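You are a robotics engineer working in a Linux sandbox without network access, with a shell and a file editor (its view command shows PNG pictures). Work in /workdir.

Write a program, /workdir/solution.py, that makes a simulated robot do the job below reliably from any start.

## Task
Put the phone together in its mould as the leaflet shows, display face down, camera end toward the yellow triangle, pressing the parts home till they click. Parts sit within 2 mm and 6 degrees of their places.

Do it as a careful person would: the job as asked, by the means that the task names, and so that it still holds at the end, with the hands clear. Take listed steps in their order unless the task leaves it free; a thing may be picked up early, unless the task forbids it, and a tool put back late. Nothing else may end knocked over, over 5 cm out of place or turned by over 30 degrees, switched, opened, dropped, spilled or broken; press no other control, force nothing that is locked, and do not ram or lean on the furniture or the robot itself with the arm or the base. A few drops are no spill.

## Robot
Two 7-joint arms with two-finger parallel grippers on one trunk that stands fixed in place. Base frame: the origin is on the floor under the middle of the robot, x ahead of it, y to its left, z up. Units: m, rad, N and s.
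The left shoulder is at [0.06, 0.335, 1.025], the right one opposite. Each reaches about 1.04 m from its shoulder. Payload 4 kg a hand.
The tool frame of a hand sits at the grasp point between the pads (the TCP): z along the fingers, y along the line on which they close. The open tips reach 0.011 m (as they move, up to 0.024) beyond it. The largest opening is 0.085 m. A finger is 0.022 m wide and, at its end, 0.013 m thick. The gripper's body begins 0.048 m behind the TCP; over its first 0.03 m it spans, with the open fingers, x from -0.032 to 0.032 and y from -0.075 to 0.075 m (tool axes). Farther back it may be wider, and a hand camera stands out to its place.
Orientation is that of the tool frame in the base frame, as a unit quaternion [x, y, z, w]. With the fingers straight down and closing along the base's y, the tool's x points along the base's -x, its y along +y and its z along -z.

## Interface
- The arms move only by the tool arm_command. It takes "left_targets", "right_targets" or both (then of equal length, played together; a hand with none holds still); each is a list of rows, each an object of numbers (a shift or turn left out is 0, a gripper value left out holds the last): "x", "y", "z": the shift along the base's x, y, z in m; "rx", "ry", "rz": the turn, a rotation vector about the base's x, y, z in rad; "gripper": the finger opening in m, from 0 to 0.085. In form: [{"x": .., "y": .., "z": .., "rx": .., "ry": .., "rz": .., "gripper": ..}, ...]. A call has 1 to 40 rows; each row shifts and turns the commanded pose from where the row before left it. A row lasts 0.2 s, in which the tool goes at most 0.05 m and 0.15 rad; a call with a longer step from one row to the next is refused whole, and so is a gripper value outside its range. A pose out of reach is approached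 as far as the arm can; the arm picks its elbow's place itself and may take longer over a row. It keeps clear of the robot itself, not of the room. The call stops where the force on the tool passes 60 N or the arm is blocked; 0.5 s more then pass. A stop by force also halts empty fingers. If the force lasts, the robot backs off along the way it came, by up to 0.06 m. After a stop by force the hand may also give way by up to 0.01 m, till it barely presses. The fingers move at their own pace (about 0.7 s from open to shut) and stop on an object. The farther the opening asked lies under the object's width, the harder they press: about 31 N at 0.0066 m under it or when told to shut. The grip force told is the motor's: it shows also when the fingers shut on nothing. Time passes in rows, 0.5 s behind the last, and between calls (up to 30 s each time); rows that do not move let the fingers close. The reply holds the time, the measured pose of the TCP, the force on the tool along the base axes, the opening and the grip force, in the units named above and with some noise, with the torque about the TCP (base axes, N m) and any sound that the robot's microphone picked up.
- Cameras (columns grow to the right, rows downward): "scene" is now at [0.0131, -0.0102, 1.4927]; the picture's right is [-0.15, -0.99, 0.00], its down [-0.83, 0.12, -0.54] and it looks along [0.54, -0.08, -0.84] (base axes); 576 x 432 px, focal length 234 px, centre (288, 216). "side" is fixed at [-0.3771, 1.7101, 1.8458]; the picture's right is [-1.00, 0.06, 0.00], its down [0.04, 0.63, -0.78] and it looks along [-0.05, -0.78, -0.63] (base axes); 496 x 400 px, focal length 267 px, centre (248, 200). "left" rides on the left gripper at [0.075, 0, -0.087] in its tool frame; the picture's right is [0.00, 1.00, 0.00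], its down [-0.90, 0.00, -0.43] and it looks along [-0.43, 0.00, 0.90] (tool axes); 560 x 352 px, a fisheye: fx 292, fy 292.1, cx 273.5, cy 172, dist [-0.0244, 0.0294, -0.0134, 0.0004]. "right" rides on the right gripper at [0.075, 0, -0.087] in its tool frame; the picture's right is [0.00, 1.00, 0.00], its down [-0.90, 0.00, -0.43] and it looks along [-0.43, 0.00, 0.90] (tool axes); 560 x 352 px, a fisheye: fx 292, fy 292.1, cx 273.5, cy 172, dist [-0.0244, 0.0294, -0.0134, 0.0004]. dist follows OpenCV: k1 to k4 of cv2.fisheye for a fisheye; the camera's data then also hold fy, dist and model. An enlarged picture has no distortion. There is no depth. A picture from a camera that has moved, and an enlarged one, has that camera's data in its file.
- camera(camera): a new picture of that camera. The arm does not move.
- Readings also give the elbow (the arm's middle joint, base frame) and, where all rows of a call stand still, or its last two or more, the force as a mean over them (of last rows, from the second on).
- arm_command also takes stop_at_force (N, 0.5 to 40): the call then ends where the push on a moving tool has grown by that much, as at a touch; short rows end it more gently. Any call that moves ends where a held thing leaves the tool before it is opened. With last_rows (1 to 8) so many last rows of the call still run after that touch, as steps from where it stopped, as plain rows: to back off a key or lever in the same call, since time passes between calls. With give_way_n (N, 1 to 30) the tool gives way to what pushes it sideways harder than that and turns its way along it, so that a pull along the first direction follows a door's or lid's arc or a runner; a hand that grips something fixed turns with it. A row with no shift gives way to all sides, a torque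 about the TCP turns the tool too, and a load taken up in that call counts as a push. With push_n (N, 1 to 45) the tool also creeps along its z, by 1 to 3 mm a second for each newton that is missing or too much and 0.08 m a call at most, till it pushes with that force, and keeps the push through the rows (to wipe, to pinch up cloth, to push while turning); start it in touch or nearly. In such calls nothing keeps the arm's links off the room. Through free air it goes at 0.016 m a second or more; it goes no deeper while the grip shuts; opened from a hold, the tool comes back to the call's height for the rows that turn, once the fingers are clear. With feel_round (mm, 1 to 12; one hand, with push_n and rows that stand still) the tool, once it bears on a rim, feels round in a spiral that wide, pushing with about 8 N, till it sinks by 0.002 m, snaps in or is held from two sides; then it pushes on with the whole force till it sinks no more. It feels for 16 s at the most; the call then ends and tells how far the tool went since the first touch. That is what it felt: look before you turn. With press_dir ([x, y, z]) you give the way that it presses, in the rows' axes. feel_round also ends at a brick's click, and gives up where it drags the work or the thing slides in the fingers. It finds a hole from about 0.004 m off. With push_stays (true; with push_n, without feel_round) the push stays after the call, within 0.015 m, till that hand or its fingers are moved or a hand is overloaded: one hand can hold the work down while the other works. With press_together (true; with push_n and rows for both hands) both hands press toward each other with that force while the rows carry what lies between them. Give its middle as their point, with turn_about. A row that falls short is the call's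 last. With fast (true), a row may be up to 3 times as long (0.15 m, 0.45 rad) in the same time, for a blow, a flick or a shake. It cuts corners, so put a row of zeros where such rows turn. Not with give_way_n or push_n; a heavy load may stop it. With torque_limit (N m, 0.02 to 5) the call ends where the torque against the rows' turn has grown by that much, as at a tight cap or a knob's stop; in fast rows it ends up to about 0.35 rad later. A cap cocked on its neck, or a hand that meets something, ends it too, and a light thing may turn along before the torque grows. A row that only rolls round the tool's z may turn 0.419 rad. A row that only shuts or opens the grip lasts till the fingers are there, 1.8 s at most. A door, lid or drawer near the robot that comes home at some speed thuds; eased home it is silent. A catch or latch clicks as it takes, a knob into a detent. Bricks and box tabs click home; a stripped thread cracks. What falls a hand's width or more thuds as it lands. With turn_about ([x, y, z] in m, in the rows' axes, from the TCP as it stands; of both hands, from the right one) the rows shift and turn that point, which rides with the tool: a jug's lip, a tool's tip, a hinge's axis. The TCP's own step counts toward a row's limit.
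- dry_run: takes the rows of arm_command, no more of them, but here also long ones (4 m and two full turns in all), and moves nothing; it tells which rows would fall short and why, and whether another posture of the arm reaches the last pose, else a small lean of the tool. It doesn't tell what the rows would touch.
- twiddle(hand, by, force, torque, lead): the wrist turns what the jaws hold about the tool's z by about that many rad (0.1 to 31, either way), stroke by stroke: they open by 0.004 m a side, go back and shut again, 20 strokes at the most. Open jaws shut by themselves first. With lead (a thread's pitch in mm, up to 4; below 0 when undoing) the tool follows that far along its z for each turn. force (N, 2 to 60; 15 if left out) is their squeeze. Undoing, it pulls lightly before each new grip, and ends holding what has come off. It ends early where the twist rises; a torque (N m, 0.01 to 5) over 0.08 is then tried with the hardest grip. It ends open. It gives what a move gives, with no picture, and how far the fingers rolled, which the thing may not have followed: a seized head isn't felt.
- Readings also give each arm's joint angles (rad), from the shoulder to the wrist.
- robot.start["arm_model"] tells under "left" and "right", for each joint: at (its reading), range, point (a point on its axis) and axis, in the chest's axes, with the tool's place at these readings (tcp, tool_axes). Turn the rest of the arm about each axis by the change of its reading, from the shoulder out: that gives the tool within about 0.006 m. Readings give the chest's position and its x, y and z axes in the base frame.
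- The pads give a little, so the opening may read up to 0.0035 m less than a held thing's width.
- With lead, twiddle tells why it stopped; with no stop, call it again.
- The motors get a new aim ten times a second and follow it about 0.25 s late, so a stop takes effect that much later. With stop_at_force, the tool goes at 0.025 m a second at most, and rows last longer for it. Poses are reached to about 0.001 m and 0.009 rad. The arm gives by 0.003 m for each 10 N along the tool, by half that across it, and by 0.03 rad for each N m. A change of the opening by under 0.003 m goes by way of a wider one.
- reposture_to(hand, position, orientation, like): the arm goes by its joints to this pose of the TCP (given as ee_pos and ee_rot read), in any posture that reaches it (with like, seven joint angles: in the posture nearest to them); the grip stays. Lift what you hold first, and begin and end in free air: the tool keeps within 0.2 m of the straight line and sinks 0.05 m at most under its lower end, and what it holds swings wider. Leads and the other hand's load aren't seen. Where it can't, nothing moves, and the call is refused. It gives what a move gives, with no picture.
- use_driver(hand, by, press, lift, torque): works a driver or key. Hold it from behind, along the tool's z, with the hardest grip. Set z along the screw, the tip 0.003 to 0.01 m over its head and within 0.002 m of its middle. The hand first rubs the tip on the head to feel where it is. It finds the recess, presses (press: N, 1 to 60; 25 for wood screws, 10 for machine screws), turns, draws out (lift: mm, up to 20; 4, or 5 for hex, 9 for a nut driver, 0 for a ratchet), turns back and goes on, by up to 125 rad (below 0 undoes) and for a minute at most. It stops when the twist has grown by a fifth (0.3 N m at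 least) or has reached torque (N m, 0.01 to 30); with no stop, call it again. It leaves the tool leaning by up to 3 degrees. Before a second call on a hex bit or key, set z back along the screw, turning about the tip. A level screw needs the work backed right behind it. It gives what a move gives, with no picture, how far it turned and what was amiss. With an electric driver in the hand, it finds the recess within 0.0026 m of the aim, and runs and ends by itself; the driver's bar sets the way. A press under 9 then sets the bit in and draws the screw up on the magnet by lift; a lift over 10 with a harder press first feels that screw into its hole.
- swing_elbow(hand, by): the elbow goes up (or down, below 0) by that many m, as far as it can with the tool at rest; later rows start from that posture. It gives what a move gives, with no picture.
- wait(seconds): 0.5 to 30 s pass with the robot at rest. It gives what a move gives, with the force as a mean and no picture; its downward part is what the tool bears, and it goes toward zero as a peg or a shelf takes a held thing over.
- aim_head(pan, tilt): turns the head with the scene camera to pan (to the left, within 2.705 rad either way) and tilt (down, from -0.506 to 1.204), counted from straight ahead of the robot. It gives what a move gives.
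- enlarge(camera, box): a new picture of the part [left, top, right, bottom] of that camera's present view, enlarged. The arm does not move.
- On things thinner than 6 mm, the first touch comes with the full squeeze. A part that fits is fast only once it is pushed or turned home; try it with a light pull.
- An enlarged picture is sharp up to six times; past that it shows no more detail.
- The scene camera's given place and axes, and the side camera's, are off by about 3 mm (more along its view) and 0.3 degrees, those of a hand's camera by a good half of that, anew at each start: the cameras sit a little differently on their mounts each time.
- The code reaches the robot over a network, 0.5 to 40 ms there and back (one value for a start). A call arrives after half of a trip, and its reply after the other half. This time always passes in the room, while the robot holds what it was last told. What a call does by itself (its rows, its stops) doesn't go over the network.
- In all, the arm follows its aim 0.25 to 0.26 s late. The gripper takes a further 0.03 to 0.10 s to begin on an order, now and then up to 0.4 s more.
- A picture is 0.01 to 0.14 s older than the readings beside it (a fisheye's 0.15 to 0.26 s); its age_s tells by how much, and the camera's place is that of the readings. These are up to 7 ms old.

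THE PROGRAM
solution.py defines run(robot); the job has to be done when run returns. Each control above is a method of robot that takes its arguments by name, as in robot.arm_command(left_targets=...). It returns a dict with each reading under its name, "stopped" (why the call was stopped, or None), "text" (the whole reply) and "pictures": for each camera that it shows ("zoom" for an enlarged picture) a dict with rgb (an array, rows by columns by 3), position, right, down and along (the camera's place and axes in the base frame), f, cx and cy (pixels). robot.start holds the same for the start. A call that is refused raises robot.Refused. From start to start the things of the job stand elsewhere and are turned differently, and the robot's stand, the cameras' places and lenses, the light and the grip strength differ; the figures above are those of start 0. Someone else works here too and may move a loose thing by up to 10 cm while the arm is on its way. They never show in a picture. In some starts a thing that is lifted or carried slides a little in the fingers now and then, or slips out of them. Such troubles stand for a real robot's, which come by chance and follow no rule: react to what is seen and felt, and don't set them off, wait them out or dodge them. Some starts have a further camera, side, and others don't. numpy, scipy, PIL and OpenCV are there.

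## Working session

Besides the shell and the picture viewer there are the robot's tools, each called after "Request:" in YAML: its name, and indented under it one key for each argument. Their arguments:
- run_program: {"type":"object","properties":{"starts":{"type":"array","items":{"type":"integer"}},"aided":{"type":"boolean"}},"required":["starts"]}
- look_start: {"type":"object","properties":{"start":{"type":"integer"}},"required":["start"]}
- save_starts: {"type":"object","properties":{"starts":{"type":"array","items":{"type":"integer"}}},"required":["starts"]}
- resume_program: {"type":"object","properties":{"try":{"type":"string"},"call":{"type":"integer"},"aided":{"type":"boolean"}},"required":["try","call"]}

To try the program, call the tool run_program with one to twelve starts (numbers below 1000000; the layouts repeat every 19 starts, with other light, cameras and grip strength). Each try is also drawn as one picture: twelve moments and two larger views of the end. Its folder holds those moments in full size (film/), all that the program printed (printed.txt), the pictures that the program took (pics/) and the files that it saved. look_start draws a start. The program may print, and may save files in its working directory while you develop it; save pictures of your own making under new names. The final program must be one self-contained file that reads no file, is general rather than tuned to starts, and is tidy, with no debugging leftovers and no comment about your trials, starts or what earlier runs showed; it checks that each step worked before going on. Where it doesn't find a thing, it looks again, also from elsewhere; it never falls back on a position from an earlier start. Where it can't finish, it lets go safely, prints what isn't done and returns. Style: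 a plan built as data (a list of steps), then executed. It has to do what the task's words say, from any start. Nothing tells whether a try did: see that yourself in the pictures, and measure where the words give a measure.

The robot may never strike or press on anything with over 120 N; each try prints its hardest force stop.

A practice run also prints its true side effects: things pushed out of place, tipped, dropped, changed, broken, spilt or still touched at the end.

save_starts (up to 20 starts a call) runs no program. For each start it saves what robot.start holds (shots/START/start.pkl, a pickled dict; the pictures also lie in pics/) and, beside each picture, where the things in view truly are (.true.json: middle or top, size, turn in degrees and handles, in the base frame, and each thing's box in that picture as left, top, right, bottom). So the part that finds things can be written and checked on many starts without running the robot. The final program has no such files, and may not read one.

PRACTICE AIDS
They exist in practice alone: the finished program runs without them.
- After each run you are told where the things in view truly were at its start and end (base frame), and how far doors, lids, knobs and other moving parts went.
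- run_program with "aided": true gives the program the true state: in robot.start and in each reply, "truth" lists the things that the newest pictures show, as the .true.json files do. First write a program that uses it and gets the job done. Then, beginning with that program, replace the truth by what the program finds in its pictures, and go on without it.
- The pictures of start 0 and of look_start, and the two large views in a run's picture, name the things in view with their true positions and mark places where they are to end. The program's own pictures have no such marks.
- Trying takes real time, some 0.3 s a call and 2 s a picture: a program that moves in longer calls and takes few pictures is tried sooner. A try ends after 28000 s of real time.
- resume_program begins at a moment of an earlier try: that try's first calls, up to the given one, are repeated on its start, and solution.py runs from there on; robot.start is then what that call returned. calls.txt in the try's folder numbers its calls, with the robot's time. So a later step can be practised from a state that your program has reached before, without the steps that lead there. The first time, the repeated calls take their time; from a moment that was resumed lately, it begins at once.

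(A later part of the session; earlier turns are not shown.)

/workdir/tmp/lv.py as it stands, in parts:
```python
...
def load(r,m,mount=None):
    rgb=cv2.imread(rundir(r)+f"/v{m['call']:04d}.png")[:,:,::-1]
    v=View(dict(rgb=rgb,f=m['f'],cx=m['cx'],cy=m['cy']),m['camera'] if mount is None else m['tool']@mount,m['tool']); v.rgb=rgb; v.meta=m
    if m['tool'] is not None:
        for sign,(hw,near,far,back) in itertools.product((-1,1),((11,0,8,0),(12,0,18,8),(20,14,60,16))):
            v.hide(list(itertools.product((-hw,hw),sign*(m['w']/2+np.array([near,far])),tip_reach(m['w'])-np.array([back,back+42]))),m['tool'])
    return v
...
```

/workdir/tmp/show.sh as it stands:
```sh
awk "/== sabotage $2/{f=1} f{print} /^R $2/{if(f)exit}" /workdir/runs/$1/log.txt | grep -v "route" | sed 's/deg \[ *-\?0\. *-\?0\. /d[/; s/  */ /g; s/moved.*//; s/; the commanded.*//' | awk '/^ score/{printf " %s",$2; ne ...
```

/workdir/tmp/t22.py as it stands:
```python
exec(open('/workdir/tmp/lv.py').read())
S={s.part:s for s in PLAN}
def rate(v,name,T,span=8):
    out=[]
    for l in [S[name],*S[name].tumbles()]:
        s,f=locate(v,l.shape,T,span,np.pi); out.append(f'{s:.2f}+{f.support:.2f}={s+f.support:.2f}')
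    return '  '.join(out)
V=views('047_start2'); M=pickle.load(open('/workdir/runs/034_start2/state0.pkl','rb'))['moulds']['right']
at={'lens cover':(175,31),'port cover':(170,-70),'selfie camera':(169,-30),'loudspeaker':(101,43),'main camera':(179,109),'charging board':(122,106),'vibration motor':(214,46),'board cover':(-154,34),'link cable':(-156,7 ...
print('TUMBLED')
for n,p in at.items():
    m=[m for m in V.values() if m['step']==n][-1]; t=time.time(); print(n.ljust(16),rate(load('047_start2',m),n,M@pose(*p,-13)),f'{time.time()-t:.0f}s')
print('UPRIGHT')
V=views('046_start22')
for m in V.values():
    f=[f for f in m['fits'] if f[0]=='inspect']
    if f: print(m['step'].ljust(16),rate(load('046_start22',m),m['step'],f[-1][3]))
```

```bash
cd /workdir; sh tmp/show.sh 048_start2 "charging board" 230 | grep -v " locate " | head -90; ls runs/048_start2 | grep -v "^ov\|^v0"; cat runs/048_start2/printed.txt | tail -30
```

```text
== sabotage charging board
 tri z -5.8 gap 0.0
 ov300 inspect charging board s=0.84 at [109.16 87.75 -5.83] d[ -3.24] 
 ov301 inspect charging board s=0.88 at [109.11 87.24 -5. ] d[ -3.04] 
 [590] find(7): FOUND roll 0.0 spin 0.0 [109.11 87.24 -5. ] [-0. 0. -3.04]
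 [593] settle(1): 0.4 miss [ 0.36 -0.39 -0.37] [-1. 2. -3.] tips [108.86 89.56 -5.33] w=22.5 gf=0.0 F=[-0.9 1.6 3.1]
 [594] grip(1): tips [109.37 89.49 -5.36] w=17.1 gf=17.6 F=[-0.7 0.6 1.9]
 [600] grip(1): tips [121.78 69.81 18.23] w=23.1 gf=0.0 F=[ 0. -0.7 0.9]
== 9 charging board (call 605)
 likeliest [(0.38, (121, 53)), (0.34, (121, 53)), (0.32, (121, 53)), (0.29, (89, 31)), (0.29, (88, 31))] 0s
 tri z -17.3 gap 2.6
charging board: it is not where it was seen
 likeliest [(0.43, (225, 75)), (0.43, (97, 174)), (0.42, (217, 172)), (0.41, (170, 140)), (0.41, (121, 58))] 5s
 tri z 18.8 gap 11.5
charging board: the views of it do not agree
 tri z -1.1 gap 7.1
charging board: the views of it do not agree
 likeliest [(0.7, (121, 52)), (0.62, (121, 52)), (0.51, (121, 52)), (0.48, (121, 52)), (0.4, (169, 134))] 1s
 tri z -11.9 gap 0.9
 tri z -13.2 gap 0.8
 ov359 inspect tumbled s=0.50 at [121.98 56.62 -13.2 ] d[ -2.79] 
 ov360 inspect tumbled s=0.63 at [122.17 56.49 -15.85] deg [-5.68 -1.66 -1.59] 
 [641] find(36): FOUND roll 3.1 spin 0.0 [122.17 56.49 -15.85] [-5.68 -1.66 -1.59]
 SEEN [(array([122., 56., -12.]), 88.0, 171)]
 [641] ways(0): WAYS -1.5 b1.6 x [-0.11 -3.26 -2.67 16.86 0. ] tilt 0.00 | -1.5 b1.6 x [-0.11 -6.52 0.23 16.85 0. ] tilt 0.00 | -1.6 b1.6 x [-0.12 -9.78 0.23 16.84 0. ] tilt 0.00
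 [646] settle(3): 0.0 miss [-0. 0.32 -0.36] [-4. 0. -1.] tips [122.3 53.24 -13.28] w=21.8 gf=0.0 F=[-0.3 0.3 -0.2]
 [647] grip(1): tips [122.2 53.14 -13.24] w=16.8 gf=17.6 F=[ 0.7 -0.7 0.1]
 ov361 in_hand tumbled s=0.28 at [122.1 57.33 24.82] deg [-5.69 -1.53 -1.52] 
 ov362 in_hand tumbled s=0.68 at [122.07 58.59 24.7 ] deg [-5.64 -1.6 -1.52] 
 ov363 in_hand tumbled s=0.66 at [176.79 -8.41 5. ] deg [-0.08 -2.22 -0.27] 
 [659] settle(2): 0.0 miss [-0.15 -0.3 -0. ] [ 4. -1. 4.] tips [177.03 -13.18 -9.93] w=16.8 gf=17.8 F=[0. 0. 0.]
 [660] grip(1): tips [177.19 -12.94 -9.64] w=19.8 gf=0.0 F=[0.4 0.4 0.1]
 [661] put_back(10): PUT BACK
 likeliest [(0.84, (176, -13)), (0.7, (176, -13)), (0.66, (176, -13)), (0.62, (176, -13)), (0.47, (176, -13))] 0s
 tri z -15.8 gap 1.1
 tri z -12.8 gap 0.0
 ov386 inspect tumbled s=0.64 at [176.34 -9.07 -13.06] d[ -179.9] 
 ov387 inspect tumbled s=0.69 at [176.26 -9.22 -13.04] deg [ -3.45 -1.54 -179.06] 
 ov388 inspect tumbled s=0.69 at [176.33 -9.11 -13. ] d[ 179.88] 
 [677] find(16): FOUND roll 3.1 spin 0.0 [176.33 -9.11 -13. ] [ 0. 0. 179.88]
 SEEN [(array([177., -10., -12.]), 90.0, 171)]
 [677] ways(0): WAYS 4.2 b3.9 x [ 0. 0. 0. 16.8 0.72] tilt 0.72 | 3.0 b3.6 y [ 0. 0. -2. 21.64 0. ] tilt 0.00 | 3.0 b3.6 x [ 0. 0. -2. 16.8 0. ] tilt 0.00
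 [682] settle(3): 0.0 miss [ 0.25 -0.31 0.19] [-2. -4. 4.] tips [176. -17.52 -5.81] w=22.1 gf=0.0 F=[-0.6 -0.1 0.3]
 [683] grip(1): tips [176.05 -17.44 -5.74] w=16.8 gf=17.7 F=[ 0. -0.4 -0.2]
 ov389 in_hand tumbled s=0.19 at [176.09 -9.09 23.58] deg [ -0.56 -0.21 179.86] 
 ov390 in_hand tumbled s=0.34 at [175.63 -7.97 23.58] deg [ 4.53 -0.22 179.81] 
 [692] grip(1): tips [177.55 2.64 15.17] w=22.8 gf=0.0 F=[-0.8 -0.2 -0.1]
 [697] turn_over(10): TURNED OVER
 likeliest [(0.34, (220, 20)), (0.33, (219, 19)), (0.33, (202, -44)), (0.31, (202, -44)), (0.29, (192, 8))] 0s
 tri z -14.1 gap 0.9
charging board: it is not where it was seen
charging board: it is not where it was seen
 likeliest [(0.46, (227, 7)), (0.44, (227, 7)), (0.44, (226, 79)), (0.41, (223, 79)), (0.41, (85, -92))] 5s
 tri z -30.8 gap 6.7
charging board: the views of it do not agree
 tri z 5.0 gap 2.5
charging board: it is not where it was seen
 likeliest [(0.61, (195, 8)), (0.59, (194, 8)), (0.49, (194, 8)), (0.45, (195, 8)), (0.42, (237, 6))] 1s
charging board: it is not where it was seen
 tri z -25.7 gap 16.0
charging board: the views of it do not agree
 likeliest [(0.39, (215, 22)), (0.38, (215, 22)), (0.31, (198, -41)), (0.28, (202, -44)), (0.26, (200, -44))] 0s
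 tri z -14.3 gap 0.5
 tri z -29.3 gap 5.7
charging board: the views of it do not agree
charging board: it is not where it was seen
 likeliest [(0.49, (223, 75)), (0.46, (210, 15)), (0.45, (223, 75)), (0.43, (211, 15)), (0.41, (199, -81))] 5s
 tri z -2.1 gap 5.5
 ov482 inspect charging board s=0.09 at [228.17 78.83 -2.61] d[ 177.28] 
 ov483 inspect charging board s=0.16 at [228.28 82.95 -2.72] deg [-31.11 52.02 155.16] 
charging board: its edges do not fit the pictures
 tri z -12.8 gap 1.7
 tri z -7.5 gap 0.2
 ov506 inspect charging board s=0.13 at [217.47 15.45 -8.62] d[ 103.7] 
 ov507 inspect charging board s=0.18 at [215.7 15.36 -9.88] deg [ 41.52 -23.94 104.17] 
charging board: its edges do not fit the pictures
 likeliest [(0.65, (192, 10)), (0.47, (190, 10)), (0.43, (232, 23)), (0.43, (231, 9)), (0.37, (231, 9))] 1s
 tri z -11.7 gap 0.1
 tri z -12.0 gap 0.2
 ov530 inspect tumbled s=0.65 at [195.61 11.91 -12.36] d[ -103.87] 
 ov531 inspect tumbled s=0.89 at [196.31 11.82 -10.05] deg [ 16.02 -11. -103.86] 
 [794] find(97): FOUND roll 3.1 spin 0.0 [196.31 11.82 -10.05] [ 16.02 -11. -103.86]
 SEEN [(array([195., 12., -8.]), -14.0, 164)]
 [794] ways(0): WAYS 4.2 b4.7 x [ 0. 0. 0. 16.8 0.72] tilt 1.00 | 2.9 b7.5 x [ 0.22 -3.35 -3.59 17.24 0. ] tilt 0.00 | 2.9 b6.4 x [ 0.18 -6.7 -3.59 17.14 0. ] tilt 0.00
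 [796] arm_command ['stopped in row 6 (right hand): the force on the tool changed by as much as was asked
 [797] settle(1): 1.8 miss [-0.34 -0.03 -1.8 ] [-12. 2. 8.] tips [201.72 9.94 1.06] w=21.7 gf=0.0 F=[-0.1 -1.7 3.4]
 [798] grip(1): tips [201.87 10.14 0.87] w=16.8 gf=17.6 F=[-0.2 -0.2 2.3]
 ov532 in_hand tumbled s=0.32 at [196.99 11.99 27.72] deg [ 17.6 -11.04 -103.85] 
 ov533 in_hand tumbled s=0.68 at [201.04 11.25 28.99] deg [ 20.04 -9.14 -103.33] 
calls.txt
film
film.png
log.txt
pics
printed.txt
solution.py
state10.pkl
state11.pkl
state12.pkl
state15.pkl
state16.pkl
state2.pkl
state3.pkl
state4.pkl
state9.pkl
v1008.png
v1011.png
v1014.png
v1024.png
v1028.png
views.pkl
lens cover: the fingers did not close on it
lens cover: the fingers did not close on it
lens cover: the fingers did not close on it
R lens cover FAILED the lens cover could not be put in 203 180 (180) 180 (180) 180 (180) 180 (180) 180 (180) 180 (180)
R selfie camera OK 63 0 (0) 0 (0)
R port cover OK 70 0 (180) 0 (180)
R earpiece OK 37 0 (0)
charging board: it is not where it was seen
charging board: the views of it do not agree
charging board: the views of it do not agree
charging board: it is not where it was seen
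charging board: it is not where it was seen
charging board: the views of it do not agree
charging board: it is not where it was seen
charging board: it is not where it was seen
charging board: the views of it do not agree
charging board: the views of it do not agree
charging board: it is not where it was seen
charging board: its edges do not fit the pictures
charging board: its edges do not fit the pictures
charging board: the fingers did not close on it
charging board: the fingers did not close on it
charging board: the fingers did not close on it
R charging board FAILED the charging board could not be put in 283 180 (171) 180 (171) 180 (164) 0 (0) 0 (0) 0 (0)
loudspeaker: what was seen is the port cover
loudspeaker: what was seen is the port cover
loudspeaker: what was seen is the port cover
loudspeaker: what was seen is the port cover
R loudspeaker OK 123 90 (90) 0 (9) 0 (0)
== done loudspeaker calls 123 real 255s
```

```bash
cd /workdir; sh tmp/show.sh 048_start2 "charging board" 230 | grep -v " locate " | tail -n +90; rm -f tmp/m.png; cp runs/048_start2/film.png tmp/m.png
```

```text
 ov533 in_hand tumbled s=0.68 at [201.04 11.25 28.99] deg [ 20.04 -9.14 -103.33] 
 [807] grip(1): tips [175.66 1.77 17.63] w=22.7 gf=0.0 F=[-0.4 0.1 0.1]
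 [812] turn_over(10): TURNED OVER
 likeliest [(0.72, (168, -12)), (0.66, (168, -12)), (0.55, (168, -12)), (0.51, (168, -12)), (0.34, (219, 19))] 0s
 tri z -12.6 gap 0.7
 tri z -13.6 gap 0.8
 ov550 inspect charging board s=0.74 at [168.45 -7.39 -15.49] d[ -1.26] 
 ov551 inspect charging board s=0.71 at [168.5 -7.35 -15.58] deg [ 0.8 -2.21 -1.87] 
 ov552 inspect charging board s=0.86 at [167.34 -8.38 -13.8 ] d[ -1.12] 
 [827] find(15): FOUND roll 0.0 spin 0.0 [167.34 -8.38 -13.8 ] [-0. 0. -1.12]
 SEEN [(array([168., -9., -11.]), -91.0, 0)]
 [827] ways(0): WAYS -2.0 b0.0 x [ 0. -10.5 0.6 8.8 0. ] tilt 0.00 | -2.0 b1.0 y [ 0. -0.07 -2. 21.65 0. ] tilt 0.00 | -2.1 b1.0 y [-3.47 -0.07 -2. 21.65 0. ] tilt 0.00
 [834] settle(5): 0.0 miss [ 0.17 0.3 -0.03] [-4. -2. 1.] tips [167.43 -19.05 -4.89] w=12.9 gf=0.0 F=[0.5 0.2 0.7]
 [835] grip(1): tips [167.43 -18.95 -4.77] w=4.5 gf=0.2 F=[0.2 0.3 0.2]
 [836] grip(1): tips [167.43 -19.05 -4.88] w=9.7 gf=0.1 F=[-0.7 0.8 -0.2]
charging board: the fingers did not close on it
 likeliest [(0.72, (167, -11)), (0.67, (167, -11)), (0.55, (167, -11)), (0.5, (167, -11)), (0.33, (202, -44))] 0s
 tri z -12.7 gap 0.5
 tri z -12.2 gap 0.7
 ov569 inspect charging board s=0.74 at [167.73 -8.04 -13.75] d[ -1.62] 
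 ov570 inspect charging board s=0.73 at [167.74 -8.08 -13.72] deg [-0.03 -2.57 -2.39] 
 ov571 inspect charging board s=0.93 at [166.86 -8.47 -13. ] d[ -1.19] 
 [854] find(16): FOUND roll 0.0 spin 0.0 [166.86 -8.47 -13. ] [-0. 0. -1.19]
 SEEN [(array([168., -9., -11.]), -91.0, 0)]
 [854] ways(0): WAYS -1.2 b1.8 y [ 0. -0.07 -2. 21.65 0. ] tilt 0.00 | -1.3 b1.8 y [ 3.47 -0.07 -2. 21.65 0. ] tilt 0.00 | -1.3 b1.8 y [-3.47 -0.07 -2. 21.65 0. ] tilt 0.00
 [857] settle(1): 0.0 miss [-0.37 -0.25 -0.31] [3. 6. 0.] tips [166.61 -8.17 -13.17] w=27.4 gf=0.4 F=[-0.4 -2. 1.3]
 [858] grip(1): tips [165.14 -8.1 -11.65] w=16.4 gf=2.5 F=[0.9 0.7 4.9]
 [859] grip(1): tips [165.04 -8.3 -11.21] w=21.1 gf=0.0 F=[ 0.3 0.6 -0.9]
charging board: the fingers did not close on it
 likeliest [(0.72, (166, -9)), (0.65, (166, -8)), (0.55, (166, -8)), (0.51, (166, -9)), (0.33, (202, -44))] 0s
 tri z -13.4 gap 1.1
 tri z -12.6 gap 0.1
 ov588 inspect charging board s=0.89 at [166.3 -5.58 -12.65] d[ -1.57] 
 ov589 inspect charging board s=0.88 at [166.26 -5.58 -12.63] deg [-0.67 0.89 -1.61] 
 ov590 inspect charging board s=0.93 at [166.22 -5.39 -13. ] d[ -1.45] 
 [877] find(16): FOUND roll 0.0 spin 0.0 [166.22 -5.39 -13. ] [-0. 0. -1.45]
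 SEEN [(array([167., -5., -11.]), -92.0, 0)]
 [877] ways(0): WAYS -1.4 b1.8 y [10.4 -0.07 -2. 21.65 0. ] tilt 0.00 | -1.9 b1.8 y [ 0. -0.08 -2. 21.65 0. ] tilt 0.00 | -2.0 b1.8 y [-3.47 -0.08 -2. 21.65 0. ] tilt 0.00
 [884] settle(5): 0.0 miss [ 0.12 -0.08 -0.41] [-0. -6. 1.] tips [176.54 -5.85 -13.13] w=26.5 gf=0.0 F=[-0.8 0. 1.5]
 [885] grip(1): tips [176.51 -4.08 -11.72] w=17.8 gf=2.1 F=[ 1.7 -0.6 4.6]
 [886] grip(1): tips [176.51 -4.31 -11.26] w=22.4 gf=0.1 F=[ 0.8 0.4 -0.9]
charging board: the fingers did not close on it
 TRUTH [('charging board', [0.553, -0.182, 0.747], -92.0, 0, [0.745, 0.749])]
== done charging board calls 283 real 603s
R charging board FAILED the charging board could not be put in 283 180 (171) 180 (171) 180 (164) 0 (0) 0 (0) 0 (0)
```

View /workdir/runs/048_start2/film.png

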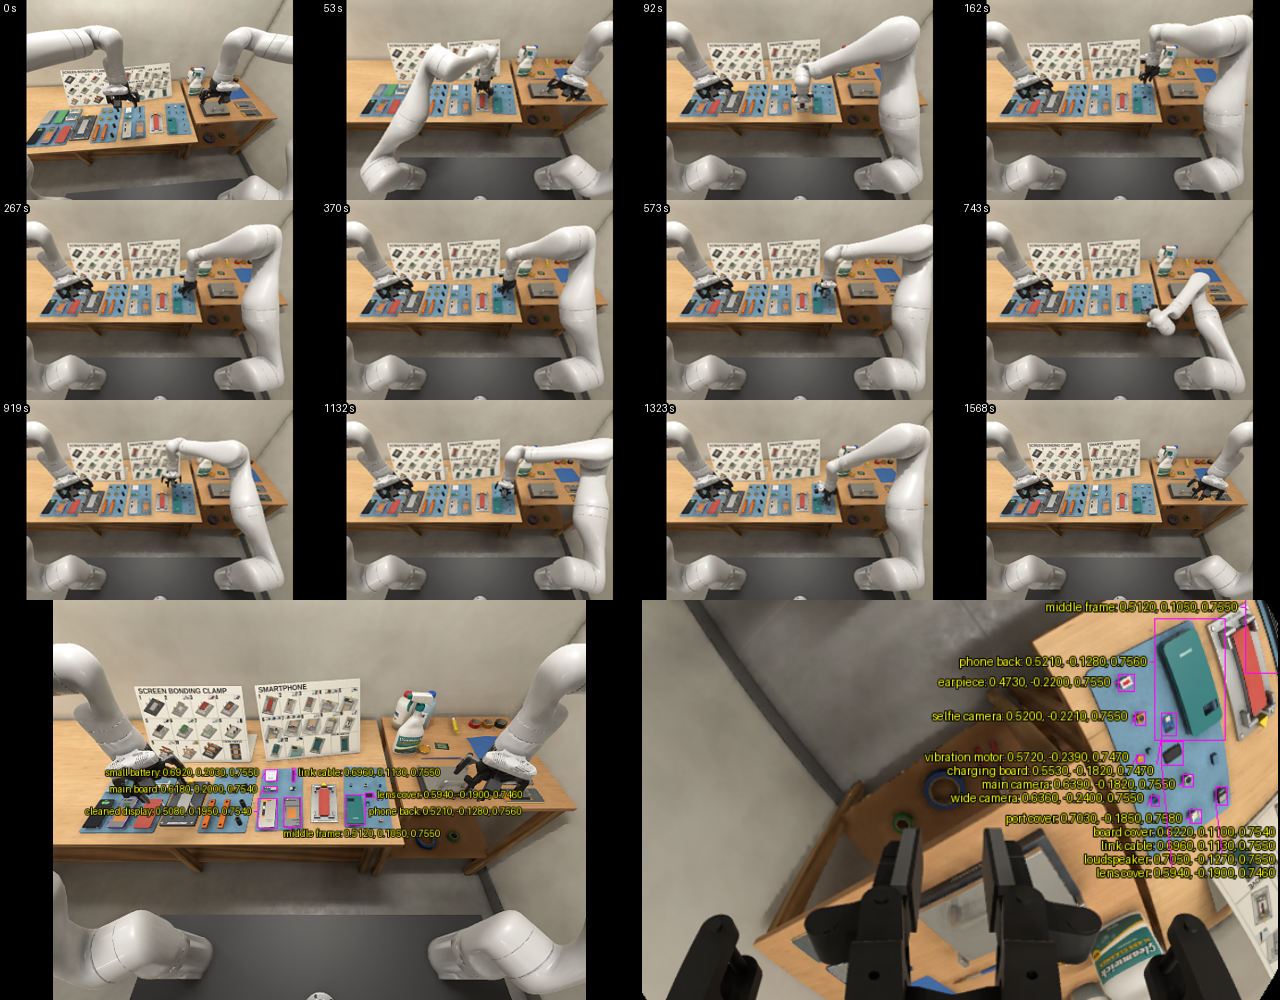

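```bash
cd /workdir; time python3 tmp/t22.py; sh tmp/show.sh 048_start0 "board cover" 200 | head -60
```

```text
TUMBLED
lens cover       0.81+0.32=1.14  0.91+0.74=1.65 0s
port cover       0.62+0.35=0.96  0.61+0.27=0.88  0.73+0.70=1.43  0.49+0.52=1.02 1s
selfie camera    0.60+0.53=1.13  0.89+0.99=1.88  0.81+0.43=1.23 0s
loudspeaker      0.55+0.21=0.76  0.75+0.29=1.05  0.69+0.13=0.82  0.66+0.12=0.78  0.69+0.12=0.81  0.66+0.29=0.95 1s
main camera      0.19+0.14=0.33  0.73+0.99=1.72  0.46+0.49=0.95 0s
charging board   0.33+0.23=0.56  0.65+0.61=1.26 0s
vibration motor  0.60+0.61=1.21  0.91+1.00=1.91  0.81+0.32=1.13 0s
board cover      0.61+0.51=1.12  0.82+0.98=1.80 0s
link cable       0.48+0.66=1.14  0.79+0.75=1.54  0.36+0.23=0.59  0.35+0.30=0.65 2s
UPRIGHT
display          0.88+0.67=1.55  0.19+0.05=0.23
middle frame     0.93+0.74=1.67  0.39+0.49=0.88
selfie camera    0.87+0.93=1.80  0.67+0.98=1.65  0.58+0.47=1.05
earpiece         0.92+0.99=1.90  0.57+0.98=1.55  0.54+0.08=0.62  0.78+0.37=1.15
main board       0.81+0.83=1.64  0.40+0.06=0.46
wide camera      0.79+0.94=1.72  0.30+0.96=1.26  0.53+0.16=0.69
main camera      0.78+0.96=1.74  0.50+0.99=1.50  0.55+0.44=0.99
board cover      0.82+0.90=1.72  0.49+0.25=0.74
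vibration motor  0.85+0.97=1.83  0.76+0.99=1.75  0.69+0.28=0.97
charging board   0.69+0.86=1.55  0.33+0.18=0.52
loudspeaker      0.87+0.85=1.72  0.46+0.76=1.22  0.49+0.37=0.86  0.48+0.10=0.58  0.42+0.18=0.60  0.43+0.07=0.50
port cover       0.86+0.81=1.67  0.81+0.60=1.41  0.36+0.07=0.43  0.57+0.07=0.64
battery          0.80+1.00=1.80  0.81+1.00=1.80
link cable       0.78+0.84=1.62  0.55+0.62=1.17  0.35+0.07=0.42  0.35+0.00=0.35
back             0.75+0.68=1.43  0.72+0.70=1.41
lens cover       0.78+0.88=1.66  0.69+0.68=1.37

== sabotage board cover
 ov106 locate board cover s=0.84 at [-100.72 44.05 -5. ] d[ 0.74]  0.83
 ov107 locate board cover s=0.90 at [-101.19 44.12 -5. ] d[ 0.76]  0.80
 tri z -4.4 gap 0.4
 ov108 inspect board cover s=0.77 at [-100.93 44.05 -4.71] d[ 0.79] 
 ov109 inspect board cover s=0.90 at [-101.19 44.12 -5. ] d[ 0.76] 
 [287] find(7): FOUND roll 0.0 spin 0.0 [-101.19 44.12 -5. ] [ 0. -0. 0.76]
 [291] settle(2): 0.0 miss [ 0. 0.13 -0.18] [ 3. -2. -1.] tips [-101.09 46.72 -5.45] w=28.0 gf=0.0 F=[0.9 0.1 0.8]
 [292] grip(1): tips [-100.74 46.62 -5.37] w=23.1 gf=14.4 F=[-1.1 0.1 0.9]
 [298] grip(1): tips [-150.42 59.65 17.54] w=28.8 gf=0.1 F=[-0.5 -0.1 0.1]
== 7 board cover (call 303)
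 likeliest [(0.53, (-165, 44)), (0.5, (-149, 38)), (0.46, (-108, 85)), (0.46, (-165, 43)), (0.45, (-107, 85))] 0s
 ov110 locate board cover s=0.27 at [-165.07 46.58 -5. ] d[ 1.54]  0.50
 ov111 locate board cover s=0.19 at [-182.04 46.33 -5. ] d[ 179.77]  0.34
 ov112 locate board cover s=0.29 at [-165.44 47.97 -5. ] d[ 1.49]  0.56
 ov113 locate board cover s=0.21 at [-153.87 42.07 -5. ] d[ 174.69]  0.23
 ov114 locate tumbled s=0.06 at [-158.99 42.37 -5. ] d[ -102.82]  0.43
 ov115 locate earpiece s=0.28 at [-169.64 47.61 -5. ] d[ -88.53]  0.23
 ov116 locate main camera s=0.06 at [-159.54 43.6 -5. ] d[ -45.07]  0.24
 ov117 locate charging board s=0.15 at [-161.13 50.9 -5. ] d[ -89.5]  0.37
 ov118 locate loudspeaker s=0.22 at [-165.22 48.19 -5. ] d[ 91.5]  0.47
 ov119 locate port cover s=0.45 at [-171.1 47.57 -5. ] d[ -88.54]  0.40
 ov120 locate lens cover s=0.02 at [-159.43 42.51 -5. ] d[ 71.55]  0.29
 tri z -6.3 gap 1.3
 ov121 inspect board cover s=0.27 at [-164.96 47.24 -4.13] d[ 1.57] 
 ov122 inspect board cover s=0.29 at [-165.08 47.06 -4.01] deg [0.33 3.52 1.57] 
board cover: its edges do not fit the pictures
 ov123 locate board cover s=0.27 at [-165.14 46.45 -5. ] d[ 1.56]  0.47
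 ov124 locate board cover s=0.28 at [-148.58 37.64 -5. ] d[ 173.42]  0.55
 ov125 locate board cover s=0.22 at [-142.76 40.05 -5. ] d[ 174.37]  0.56
 ov126 locate board cover s=0.19 at [-165.18 46.13 -5. ] d[ 1.17]  0.54
 ov127 locate tumbled s=0.45 at [-151.61 40.94 -5. ] d[ -5.47]  0.58
 ov128 locate earpiece s=0.23 at [-148.63 40.01 -5. ] d[ 84.34]  0.33
 ov129 locate main camera s=0.11 at [-148.76 38.86 -5. ] d[ 84.39]  0.41
 ov130 locate charging board s=0.12 at [-137.1 38.73 -5. ] d[ 84.61]  0.29
 ov131 locate loudspeaker s=0.20 at [-142.99 40.95 -5. ] d[ -95.56]  0.46
 ov132 locate port cover s=0.18 at [-150.88 39.19 -5. ] d[ -5.49]  0.27
 ov133 locate lens cover s=0.15 at [-148.42 41.41 -5. ] d[ 174.97]  0.57
 tri z -0.2 gap 5.0
 ov134 locate board cover s=0.27 at [-150.88 36.54 -0.15] d[ 171.48]  0.51
 ov135 locate board cover s=0.32 at [-151.8 37.1 -0.15] d[ -5.32]  0.49
 ov136 locate board cover s=0.19 at [-145.08 39.89 -0.15] d[ -5.63]  0.52
 ov137 locate board cover s=0.42 at [-144.2 39.83 -0.15] d[ 174.59]  0.53
 ov138 locate tumbled s=0.45 at [-144.86 40.56 -0.15] d[ -5.45]  0.68
 ov139 locate earpiece s=0.42 at [-138.02 39.22 -0.15] d[ 84.64]  0.31
 ov140 locate main camera s=0.28 at [-139.71 38.29 -0.15] d[ 84.41]  0.35
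 ov141 locate charging board s=0.28 at [-143.04 40.45 -0.15] d[ -96.33]  0.23
 ov142 locate loudspeaker s=0.27 at [-143.49 39.88 -0.15] d[ 84.61]  0.50
 ov143 locate port cover s=0.32 at [-142.68 40.66 -0.15] d[ -5.54]  0.61
 ov144 locate lens cover s=0.17 at [-148.96 41.73 -0.15] d[ -5.47]  0.59
 tri z -11.6 gap 0.1
 ov145 inspect board cover s=0.55 at [-149.42 40.53 -13.31] d[ 174.66] 
 ov146 inspect board cover s=0.58 at [-149.62 40.39 -12.99] deg [ 4.1 1.64 175.24] 
 ov147 inspect board cover s=0.55 at [-149.3 40.6 -13. ] d[ 174.49] 
 [324] find(21): FOUND roll 0.0 spin 0.0 [-149.3 40.6 -13. ] [ -0. -0. 174.49]
 SEEN [(array([-149., 41., -12.]), 84.0, 180)]
 [324] ways(0): WAYS 3.8 b2.6 y [ 0.5 0. -1.2 16.4 0. ] tilt 0.00 | 2.6 b2.6 y [ 0. 0. -2. 16.4 0. ] tilt 0.00 | 2.5 b2.6 y [-3.38 0. -2. 16.4 0. ] tilt 0.00
 [332] settle(6): 0.4 miss [ 0.47 -0.02 -0.37] [-0. -0. 2.] tips [-149.82 40.18 -13.28] w=21.3 gf=0.1 F=[-1.5 -0.5 2.9]
 [333] grip(1): tips [-149.92 40.28 -13.23] w=16.4 gf=14.8 F=[-0.6 0.2 2.4]
real	0m22.673s
user	0m22.387s
sys	0m0.288s
```

```bash
cd /workdir; sh tmp/show.sh 048_start2 "loudspeaker" 200 | grep -v " locate [^tlp]" | head -90; sh tmp/show.sh 048_start2 "lens cover" 220 | grep -v " locate " | head -40
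```

```text
== sabotage loudspeaker
 ov591 locate loudspeaker s=0.84 at [112.87 150.9 -5. ] d[ -2.99]  0.87
 ov592 locate loudspeaker s=0.89 at [113.41 150.88 -5. ] d[ -2.89]  0.83
 tri z -4.2 gap 0.4
 ov593 inspect loudspeaker s=0.75 at [113.3 150.86 -4.89] d[ -2.85] 
 ov594 inspect loudspeaker s=0.89 at [113.41 150.88 -5. ] d[ -2.89] 
 [894] find(6): FOUND roll 0.0 spin 0.0 [113.41 150.88 -5. ] [ 0. 0. -2.89]
 [898] settle(2): 0.3 miss [ 0.32 -0.21 -0.29] [-5. -4. -2.] tips [113.33 153.21 -5.4 ] w=23.5 gf=0.1 F=[-0.7 0.4 3.4]
 [899] grip(1): tips [115.07 153.37 -5.41] w=18.9 gf=21.3 F=[-0.7 -1. 3.8]
 [905] grip(1): tips [175.86 125.66 0.01] w=23.5 gf=0.1 F=[ 0. 0. -0.3]
== 10 loudspeaker (call 910)
 likeliest [(0.55, (176, 124)), (0.54, (176, 124)), (0.54, (170, 144)), (0.53, (170, 144)), (0.52, (176, 124))] 0s
 ov595 locate loudspeaker s=0.22 at [170.68 141.98 -5. ] d[ -2.26]  0.50
 ov596 locate loudspeaker s=0.15 at [180.63 114.12 -5. ] d[ -170.13]  0.33
 ov597 locate loudspeaker s=0.22 at [172.54 145.74 -5. ] d[ -1.6]  0.35
 ov598 locate loudspeaker s=0.22 at [172.69 150.76 -5. ] d[ 177.94]  0.38
 ov599 locate tumbled s=0.27 at [177.97 152.23 -5. ] d[ 177.67]  0.20
 ov600 locate tumbled s=0.52 at [167.32 150.97 -5. ] d[ -92.14]  0.21
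 ov601 locate tumbled s=0.32 at [169.13 144. -5. ] d[ -92.26]  0.26
 ov602 locate tumbled s=0.19 at [171.38 150.19 -5. ] d[ -89.24]  0.25
 ov603 locate tumbled s=0.43 at [169.5 152.62 -5. ] d[ -92.6]  0.29
 ov608 locate port cover s=0.68 at [171.83 148.29 -5. ] d[ -2.15]  0.84
loudspeaker: what was seen is the port cover
 ov609 locate loudspeaker s=0.22 at [170.75 142.19 -5. ] d[ -2.27]  0.51
 ov610 locate loudspeaker s=0.25 at [171.09 150.29 -5. ] d[ 177.56]  0.45
 ov611 locate loudspeaker s=0.20 at [172.31 146.02 -5. ] d[ -1.4]  0.34
 ov612 locate loudspeaker s=0.33 at [172.46 151.01 -5. ] d[ 178.02]  0.37
 ov613 locate tumbled s=0.35 at [177.76 152.5 -5. ] d[ 177.92]  0.21
 ov614 locate tumbled s=0.21 at [172.6 151.23 -5. ] d[ -92.07]  0.22
 ov615 locate tumbled s=0.28 at [169.02 144.21 -5. ] d[ -92.11]  0.26
 ov616 locate tumbled s=0.26 at [170.74 150.04 -5. ] d[ -92.64]  0.26
 ov617 locate tumbled s=0.39 at [169.36 152.85 -5. ] d[ -92.25]  0.28
 ov622 locate port cover s=0.70 at [171.61 148.56 -5. ] d[ -2.04]  0.84
loudspeaker: what was seen is the port cover
 likeliest [(0.54, (176, 124)), (0.53, (176, 124)), (0.53, (175, 148)), (0.53, (170, 144)), (0.53, (170, 144))] 3s
 ov623 locate loudspeaker s=0.21 at [170.67 142.01 -5. ] d[ -2.14]  0.49
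 ov624 locate loudspeaker s=0.16 at [181.61 114.11 -5. ] d[ -164.7]  0.34
 ov625 locate loudspeaker s=0.21 at [172.46 146.05 -5. ] d[ -1.52]  0.34
 ov626 locate loudspeaker s=0.22 at [172.61 151.03 -5. ] d[ 177.96]  0.38
 ov627 locate tumbled s=0.27 at [177.85 152.52 -5. ] d[ 177.84]  0.20
 ov628 locate tumbled s=0.24 at [172.83 151.01 -5. ] d[ -92.35]  0.20
 ov629 locate tumbled s=0.29 at [169.34 144.36 -5. ] d[ -91.65]  0.25
 ov630 locate tumbled s=0.26 at [170.88 149.99 -5. ] d[ -92.03]  0.26
 ov631 locate tumbled s=0.40 at [169.62 152.92 -5. ] d[ -92.14]  0.29
 ov636 locate port cover s=0.62 at [171.77 148.58 -5. ] d[ -2.13]  0.84
loudspeaker: what was seen is the port cover
 ov637 locate loudspeaker s=0.22 at [170.59 142.14 -5. ] d[ -2.22]  0.51
 ov638 locate loudspeaker s=0.26 at [170.91 150.24 -5. ] d[ 177.69]  0.44
 ov639 locate loudspeaker s=0.19 at [172.49 146.03 -5. ] d[ -1.3]  0.34
 ov640 locate loudspeaker s=0.18 at [172.64 151.01 -5. ] d[ 178.2]  0.38
 ov641 locate tumbled s=0.37 at [177.97 152.52 -5. ] d[ -2.17]  0.21
 ov642 locate tumbled s=0.34 at [172.71 150.99 -5. ] d[ -92.28]  0.22
 ov643 locate tumbled s=0.27 at [169.18 144.32 -5. ] d[ -91.92]  0.25
 ov644 locate tumbled s=0.18 at [171.3 151.24 -5. ] d[ -88.7]  0.27
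 ov645 locate tumbled s=0.38 at [169.49 152.88 -5. ] d[ -92.21]  0.29
 ov650 locate port cover s=0.67 at [171.79 148.55 -5. ] d[ -1.98]  0.84
loudspeaker: what was seen is the port cover
 likeliest [(0.7, (177, 117)), (0.67, (177, 117)), (0.66, (177, 117)), (0.64, (178, 120)), (0.64, (177, 117))] 9s
 ov651 locate tumbled s=0.32 at [175.37 121.64 -5. ] d[ -162.82]  0.46
 ov652 locate tumbled s=0.50 at [175.46 121.31 -5. ] d[ 16.52]  0.58
 ov653 locate tumbled s=0.38 at [178.92 116.84 -5. ] d[ 16.82]  0.54
 ov654 locate tumbled s=0.38 at [179.05 116.53 -5. ] d[ -164.68]  0.65
 ov655 locate loudspeaker s=0.24 at [177.04 123.97 -5. ] d[ 15.17]  0.31
 ov656 locate tumbled s=0.27 at [176.47 119.34 -5. ] d[ -74.64]  0.66
 ov657 locate tumbled s=0.37 at [178.93 116.86 -5. ] d[ -161.98]  0.57
 ov658 locate tumbled s=0.22 at [176.31 116.21 -5. ] d[ -164.96]  0.46
 ov659 locate tumbled s=0.36 at [175.93 117.8 -5. ] d[ -164.58]  0.47
 ov667 locate port cover s=0.36 at [177.11 121.58 -5. ] d[ 105.06]  -0.01
 tri z -12.2 gap 0.2
 ov668 locate tumbled s=0.32 at [177.67 120.63 -12.25] d[ -163.6]  0.46
 ov669 locate tumbled s=0.54 at [177.74 120.4 -12.25] d[ 16.45]  0.57
 ov670 locate tumbled s=0.83 at [177.29 120.2 -12.25] d[ 15.44]  0.62
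 ov671 locate tumbled s=0.53 at [177.24 120.31 -12.25] d[ -164.59]  0.66
 ov672 locate loudspeaker s=0.21 at [175.52 126.99 -12.25] d[ 15.38]  0.35
 ov673 locate tumbled s=0.21 at [176.36 125.33 -12.25] d[ -74.61]  0.67
 ov674 locate tumbled s=0.73 at [177.22 120.38 -12.25] d[ -164.3]  0.59
 ov675 locate tumbled s=0.24 at [178.59 121.59 -12.25] d[ 24.73]  0.46
 ov676 locate tumbled s=0.13 at [176.08 123.44 -12.25] d[ 167.97]  0.47
 ov684 locate port cover s=0.43 at [175.6 124.59 -12.25] d[ -75.04]  0.03
 tri z -12.1 gap 0.5
 ov685 inspect tumbled s=0.73 at [177.23 120.24 -12.35] d[ 15.55] 
 ov686 inspect tumbled s=0.69 at [176.88 120.23 -12.39] deg [ 0.16 0.97 15.92] 
 ov687 inspect tumbled s=0.84 at [177.16 120.59 -13. ] d[ 15.38] 
 [949] find(39): FOUND roll 1.6 spin 3.1 [177.16 120.59 -13. ] [ 0. 0. 15.38]
 SEEN [(array([177., 121., -2.]), 105.0, 90)]
 [949] ways(0): WAYS 4.2 b14.0 x [ 0. 0. 4.72 18. 0.72] tilt 0.72 | 3.0 b21.4 y [ 0. 0. -2. 4.7 0. ] tilt 0.00 | 3.0 b21.4 x [-0. 0. -2. 18. 0.] tilt 0.00
 [952] settle(1): 0.0 miss [-0.06 0.22 -0.09] [ 5. 5. -1.] tips [175.21 128.5 -0.79] w=23.0 gf=0.0 F=[0.5 0.3 0.8]
 [953] grip(1): tips [175.18 128.63 -0.93] w=17.9 gf=17.5 F=[ 0.2 -0.9 1.2]
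 ov688 in_hand tumbled s=0.95 at [177.52 120.83 24.41] deg [-0.02 -0.06 15.63] 

== sabotage lens cover
 tri z -4.6 gap 0.3
 ov50 inspect lens cover s=0.89 at [229.55 144.89 -4.66] d[ -2.52] 
 ov51 inspect lens cover s=0.90 at [229.85 144.93 -5. ] d[ -2.58] 
 [98] find(6): FOUND roll 0.0 spin 0.0 [229.85 144.93 -5. ] [ 0. 0. -2.58]
 [102] settle(2): 0.0 miss [ 0.4 -0.25 -0.11] [ 2. -4. 4.] tips [229.7 146.94 -5.33] w=36.7 gf=0.0 F=[-0.8 -0.1 0.4]
 [103] grip(1): tips [230.74 147.33 -5.23] w=31.1 gf=17.0 F=[ 0.6 -1. 0.2]
 [109] grip(1): tips [171.87 54.5 17. ] w=37.5 gf=0.3 F=[-0.1 -0.1 0. ]
== 15 lens cover (call 114)
 likeliest [(0.79, (179, 38)), (0.66, (178, 38)), (0.52, (179, 38)), (0.5, (179, 38)), (0.35, (163, 82))] 0s
lens cover: what was seen is the lens cover fallen over
lens cover: it is not where it was seen
 likeliest [(0.79, (178, 38)), (0.66, (178, 38)), (0.54, (114, 149)), (0.52, (179, 38)), (0.5, (178, 38))] 3s
 tri z -12.5 gap 0.1
lens cover: what was seen is the lens cover fallen over
lens cover: what was seen is the loudspeaker
 likeliest [(0.87, (179, 38)), (0.79, (179, 38)), (0.75, (178, 37)), (0.63, (178, 37)), (0.56, (107, 8))] 2s
 tri z -14.3 gap 2.9
 tri z -14.3 gap 0.1
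 ov100 inspect tumbled s=0.64 at [179.52 40.39 -14.5 ] d[ -152.78] 
 ov101 inspect tumbled s=0.48 at [180.23 38.99 -15.74] deg [ -4.4 18.57 -151.74] 
 ov102 inspect tumbled s=0.67 at [179.16 41.27 -13. ] d[ -152.55] 
 [156] find(42): FOUND roll 3.1 spin 0.0 [179.16 41.27 -13. ] [ 0. -0. -152.55]
 SEEN [(array([179., 41., -12.]), 117.0, 180)]
 [156] ways(0): WAYS 2.8 b2.8 x [ 0. 0. -2. 31. 0.] tilt 0.00 | 2.8 b2.8 y [ 0. -0. -2. 18. 0.] tilt 0.00 | 2.7 b2.8 y [ 3.5 -0. -2. 18. 0. ] tilt 0.00
 [160] settle(2): 0.0 miss [-0.02 -0.05 -0.21] [ 1. -4. -1.] tips [179.11 41.29 -13.11] w=35.9 gf=0.0 F=[-1. 0.6 2.4]
 [161] grip(1): tips [180.44 42.37 -11.44] w=27.8 gf=4.4 F=[ 0.2 -1.8 6.4]
 [162] grip(1): tips [180.51 42.19 -10.73] w=32.8 gf=0.1 F=[-0.4 0.1 0. ]
lens cover: the fingers did not close on it
 likeliest [(0.87, (180, 37)), (0.79, (180, 37)), (0.75, (180, 37)), (0.65, (180, 37)), (0.45, (153, 8))] 0s
 tri z -14.4 gap 2.6
 tri z -13.7 gap 0.1
 ov121 inspect tumbled s=0.70 at [180.03 41.05 -14.14] d[ -152.29] 
 ov122 inspect tumbled s=0.47 at [180.72 39.73 -15.19] deg [ -3.29 18.44 -150.58] 
 ov123 inspect tumbled s=0.69 at [179.77 41.69 -13. ] d[ -152.13] 
 [180] find(16): FOUND roll 3.1 spin 0.0 [179.77 41.69 -13. ] [ -0. -0. -152.13]
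 SEEN [(array([180., 42., -12.]), 118.0, 180)]
 [180] ways(0): WAYS 2.8 b2.8 y [ 0. 0. -2. 18. 0.] tilt 0.00 | 2.7 b2.8 y [ 3.5 0. -2. 18. 0. ] tilt 0.00 | 2.7 b2.8 y [-3.5 0. -2. 18. 0. ] tilt 0.00
 [190] settle(8): 0.0 miss [ 0.29 -0.32 -0.48] [-2. 1. -4.] tips [179.45 41.41 -13.16] w=22.4 gf=0.0 F=[-1.1 2.4 2. ]
```

```bash
cd /workdir; ls shots/0 shots/0/pics; python3 - <<'E'
import json,glob
for f in glob.glob('shots/0/pics/*scene*.true.json'):
    d=json.load(open(f))
    for t in (d if isinstance(d,list) else d.get('things',d)):
        print(str(t)[:230])
E
grep -h " register " runs/046_start*/log.txt | sed 's/.*register //; s/ at.*//' | awk '{s=$NF; sub("s=","",s); $NF=""; n[$0]++; if(s<0.45) b[$0]++; if(!($0 in m)||s<m[$0]) m[$0]=s} END{for(k in n) print k, n[k], b[k]+0, m[k]}'
```

```text
shots/0:
pics
start.pkl

shots/0/pics:
000_left.json
000_left.png
000_left.true.json
000_right.json
000_right.png
000_right.true.json
000_scene.json
000_scene.png
000_scene.true.json
000_side.json
000_side.png
000_side.true.json
{'name': 'cleaned display', 'centre': [0.438, 0.174, 0.754], 'size': [0.06, 0.128, 0.002], 'yaw': -89.0, 'tilt': 0, 'foot_top_z': [0.753, 0.755], 'box': [211, 220, 228, 253]}
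{'name': 'earpiece', 'centre': [0.421, -0.223, 0.755], 'size': [0.015, 0.01, 0.004], 'yaw': -89.0, 'tilt': 0, 'foot_top_z': [0.753, 0.757]}
{'name': 'selfie camera', 'centre': [0.469, -0.222, 0.755], 'size': [0.01, 0.01, 0.005], 'yaw': -89.0, 'tilt': 0, 'foot_top_z': [0.753, 0.758]}
{'name': 'vibration motor', 'centre': [0.517, -0.221, 0.755], 'size': [0.009, 0.009, 0.004], 'yaw': -89.0, 'tilt': 0, 'foot_top_z': [0.753, 0.757]}
{'name': 'middle frame', 'centre': [0.439, 0.084, 0.755], 'size': [0.06, 0.128, 0.003], 'yaw': -89.0, 'tilt': 0, 'foot_top_z': [0.753, 0.756], 'box': [236, 216, 254, 249]}
{'name': 'main board', 'centre': [0.548, 0.175, 0.754], 'size': [0.054, 0.025, 0.002], 'yaw': -89.0, 'tilt': 0, 'foot_top_z': [0.753, 0.755], 'box': [212, 207, 226, 214]}
{'name': 'board cover', 'centre': [0.549, 0.085, 0.754], 'size': [0.023, 0.016, 0.003], 'yaw': -89.0, 'tilt': 0, 'foot_top_z': [0.753, 0.756]}
{'name': 'small battery', 'centre': [0.622, 0.176, 0.755], 'size': [0.044, 0.06, 0.005], 'yaw': -89.0, 'tilt': 0, 'foot_top_z': [0.753, 0.757], 'box': [213, 189, 225, 202]}
{'name': 'link cable', 'centre': [0.623, 0.086, 0.755], 'size': [0.011, 0.075, 0.003], 'yaw': -89.0, 'tilt': 0, 'foot_top_z': [0.753, 0.756], 'box': [240, 185, 244, 200]}
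{'name': 'phone back', 'centre': [0.463, -0.132, 0.756], 'size': [0.06, 0.128, 0.007], 'yaw': -89.0, 'tilt': 0, 'foot_top_z': [0.753, 0.76], 'box': [292, 204, 314, 235]}
{'name': 'charging board', 'centre': [0.583, -0.116, 0.755], 'size': [0.017, 0.022, 0.004], 'yaw': -89.0, 'tilt': 0, 'foot_top_z': [0.753, 0.757]}
{'name': 'main camera', 'centre': [0.584, -0.174, 0.755], 'size': [0.013, 0.013, 0.005], 'yaw': -89.0, 'tilt': 0, 'foot_top_z': [0.753, 0.758]}
{'name': 'wide camera', 'centre': [0.585, -0.232, 0.755], 'size': [0.01, 0.01, 0.004], 'yaw': -89.0, 'tilt': 0, 'foot_top_z': [0.753, 0.757]}
{'name': 'loudspeaker', 'centre': [0.647, -0.115, 0.755], 'size': [0.018, 0.022, 0.005], 'yaw': -89.0, 'tilt': 0, 'foot_top_z': [0.753, 0.758]}
{'name': 'port cover', 'centre': [0.648, -0.173, 0.755], 'size': [0.016, 0.013, 0.004], 'yaw': -89.0, 'tilt': 0, 'foot_top_z': [0.753, 0.757]}
{'name': 'lens cover', 'centre': [0.649, -0.231, 0.754], 'size': [0.031, 0.018, 0.003], 'yaw': -89.0, 'tilt': 0, 'foot_top_z': [0.753, 0.756]}
back  17 0 0.62
main board  47 0 0.67
mould  13 0 1.00
display  13 10 0.00
charging board  17 3 0.00
middle frame  138 12 0.00
```

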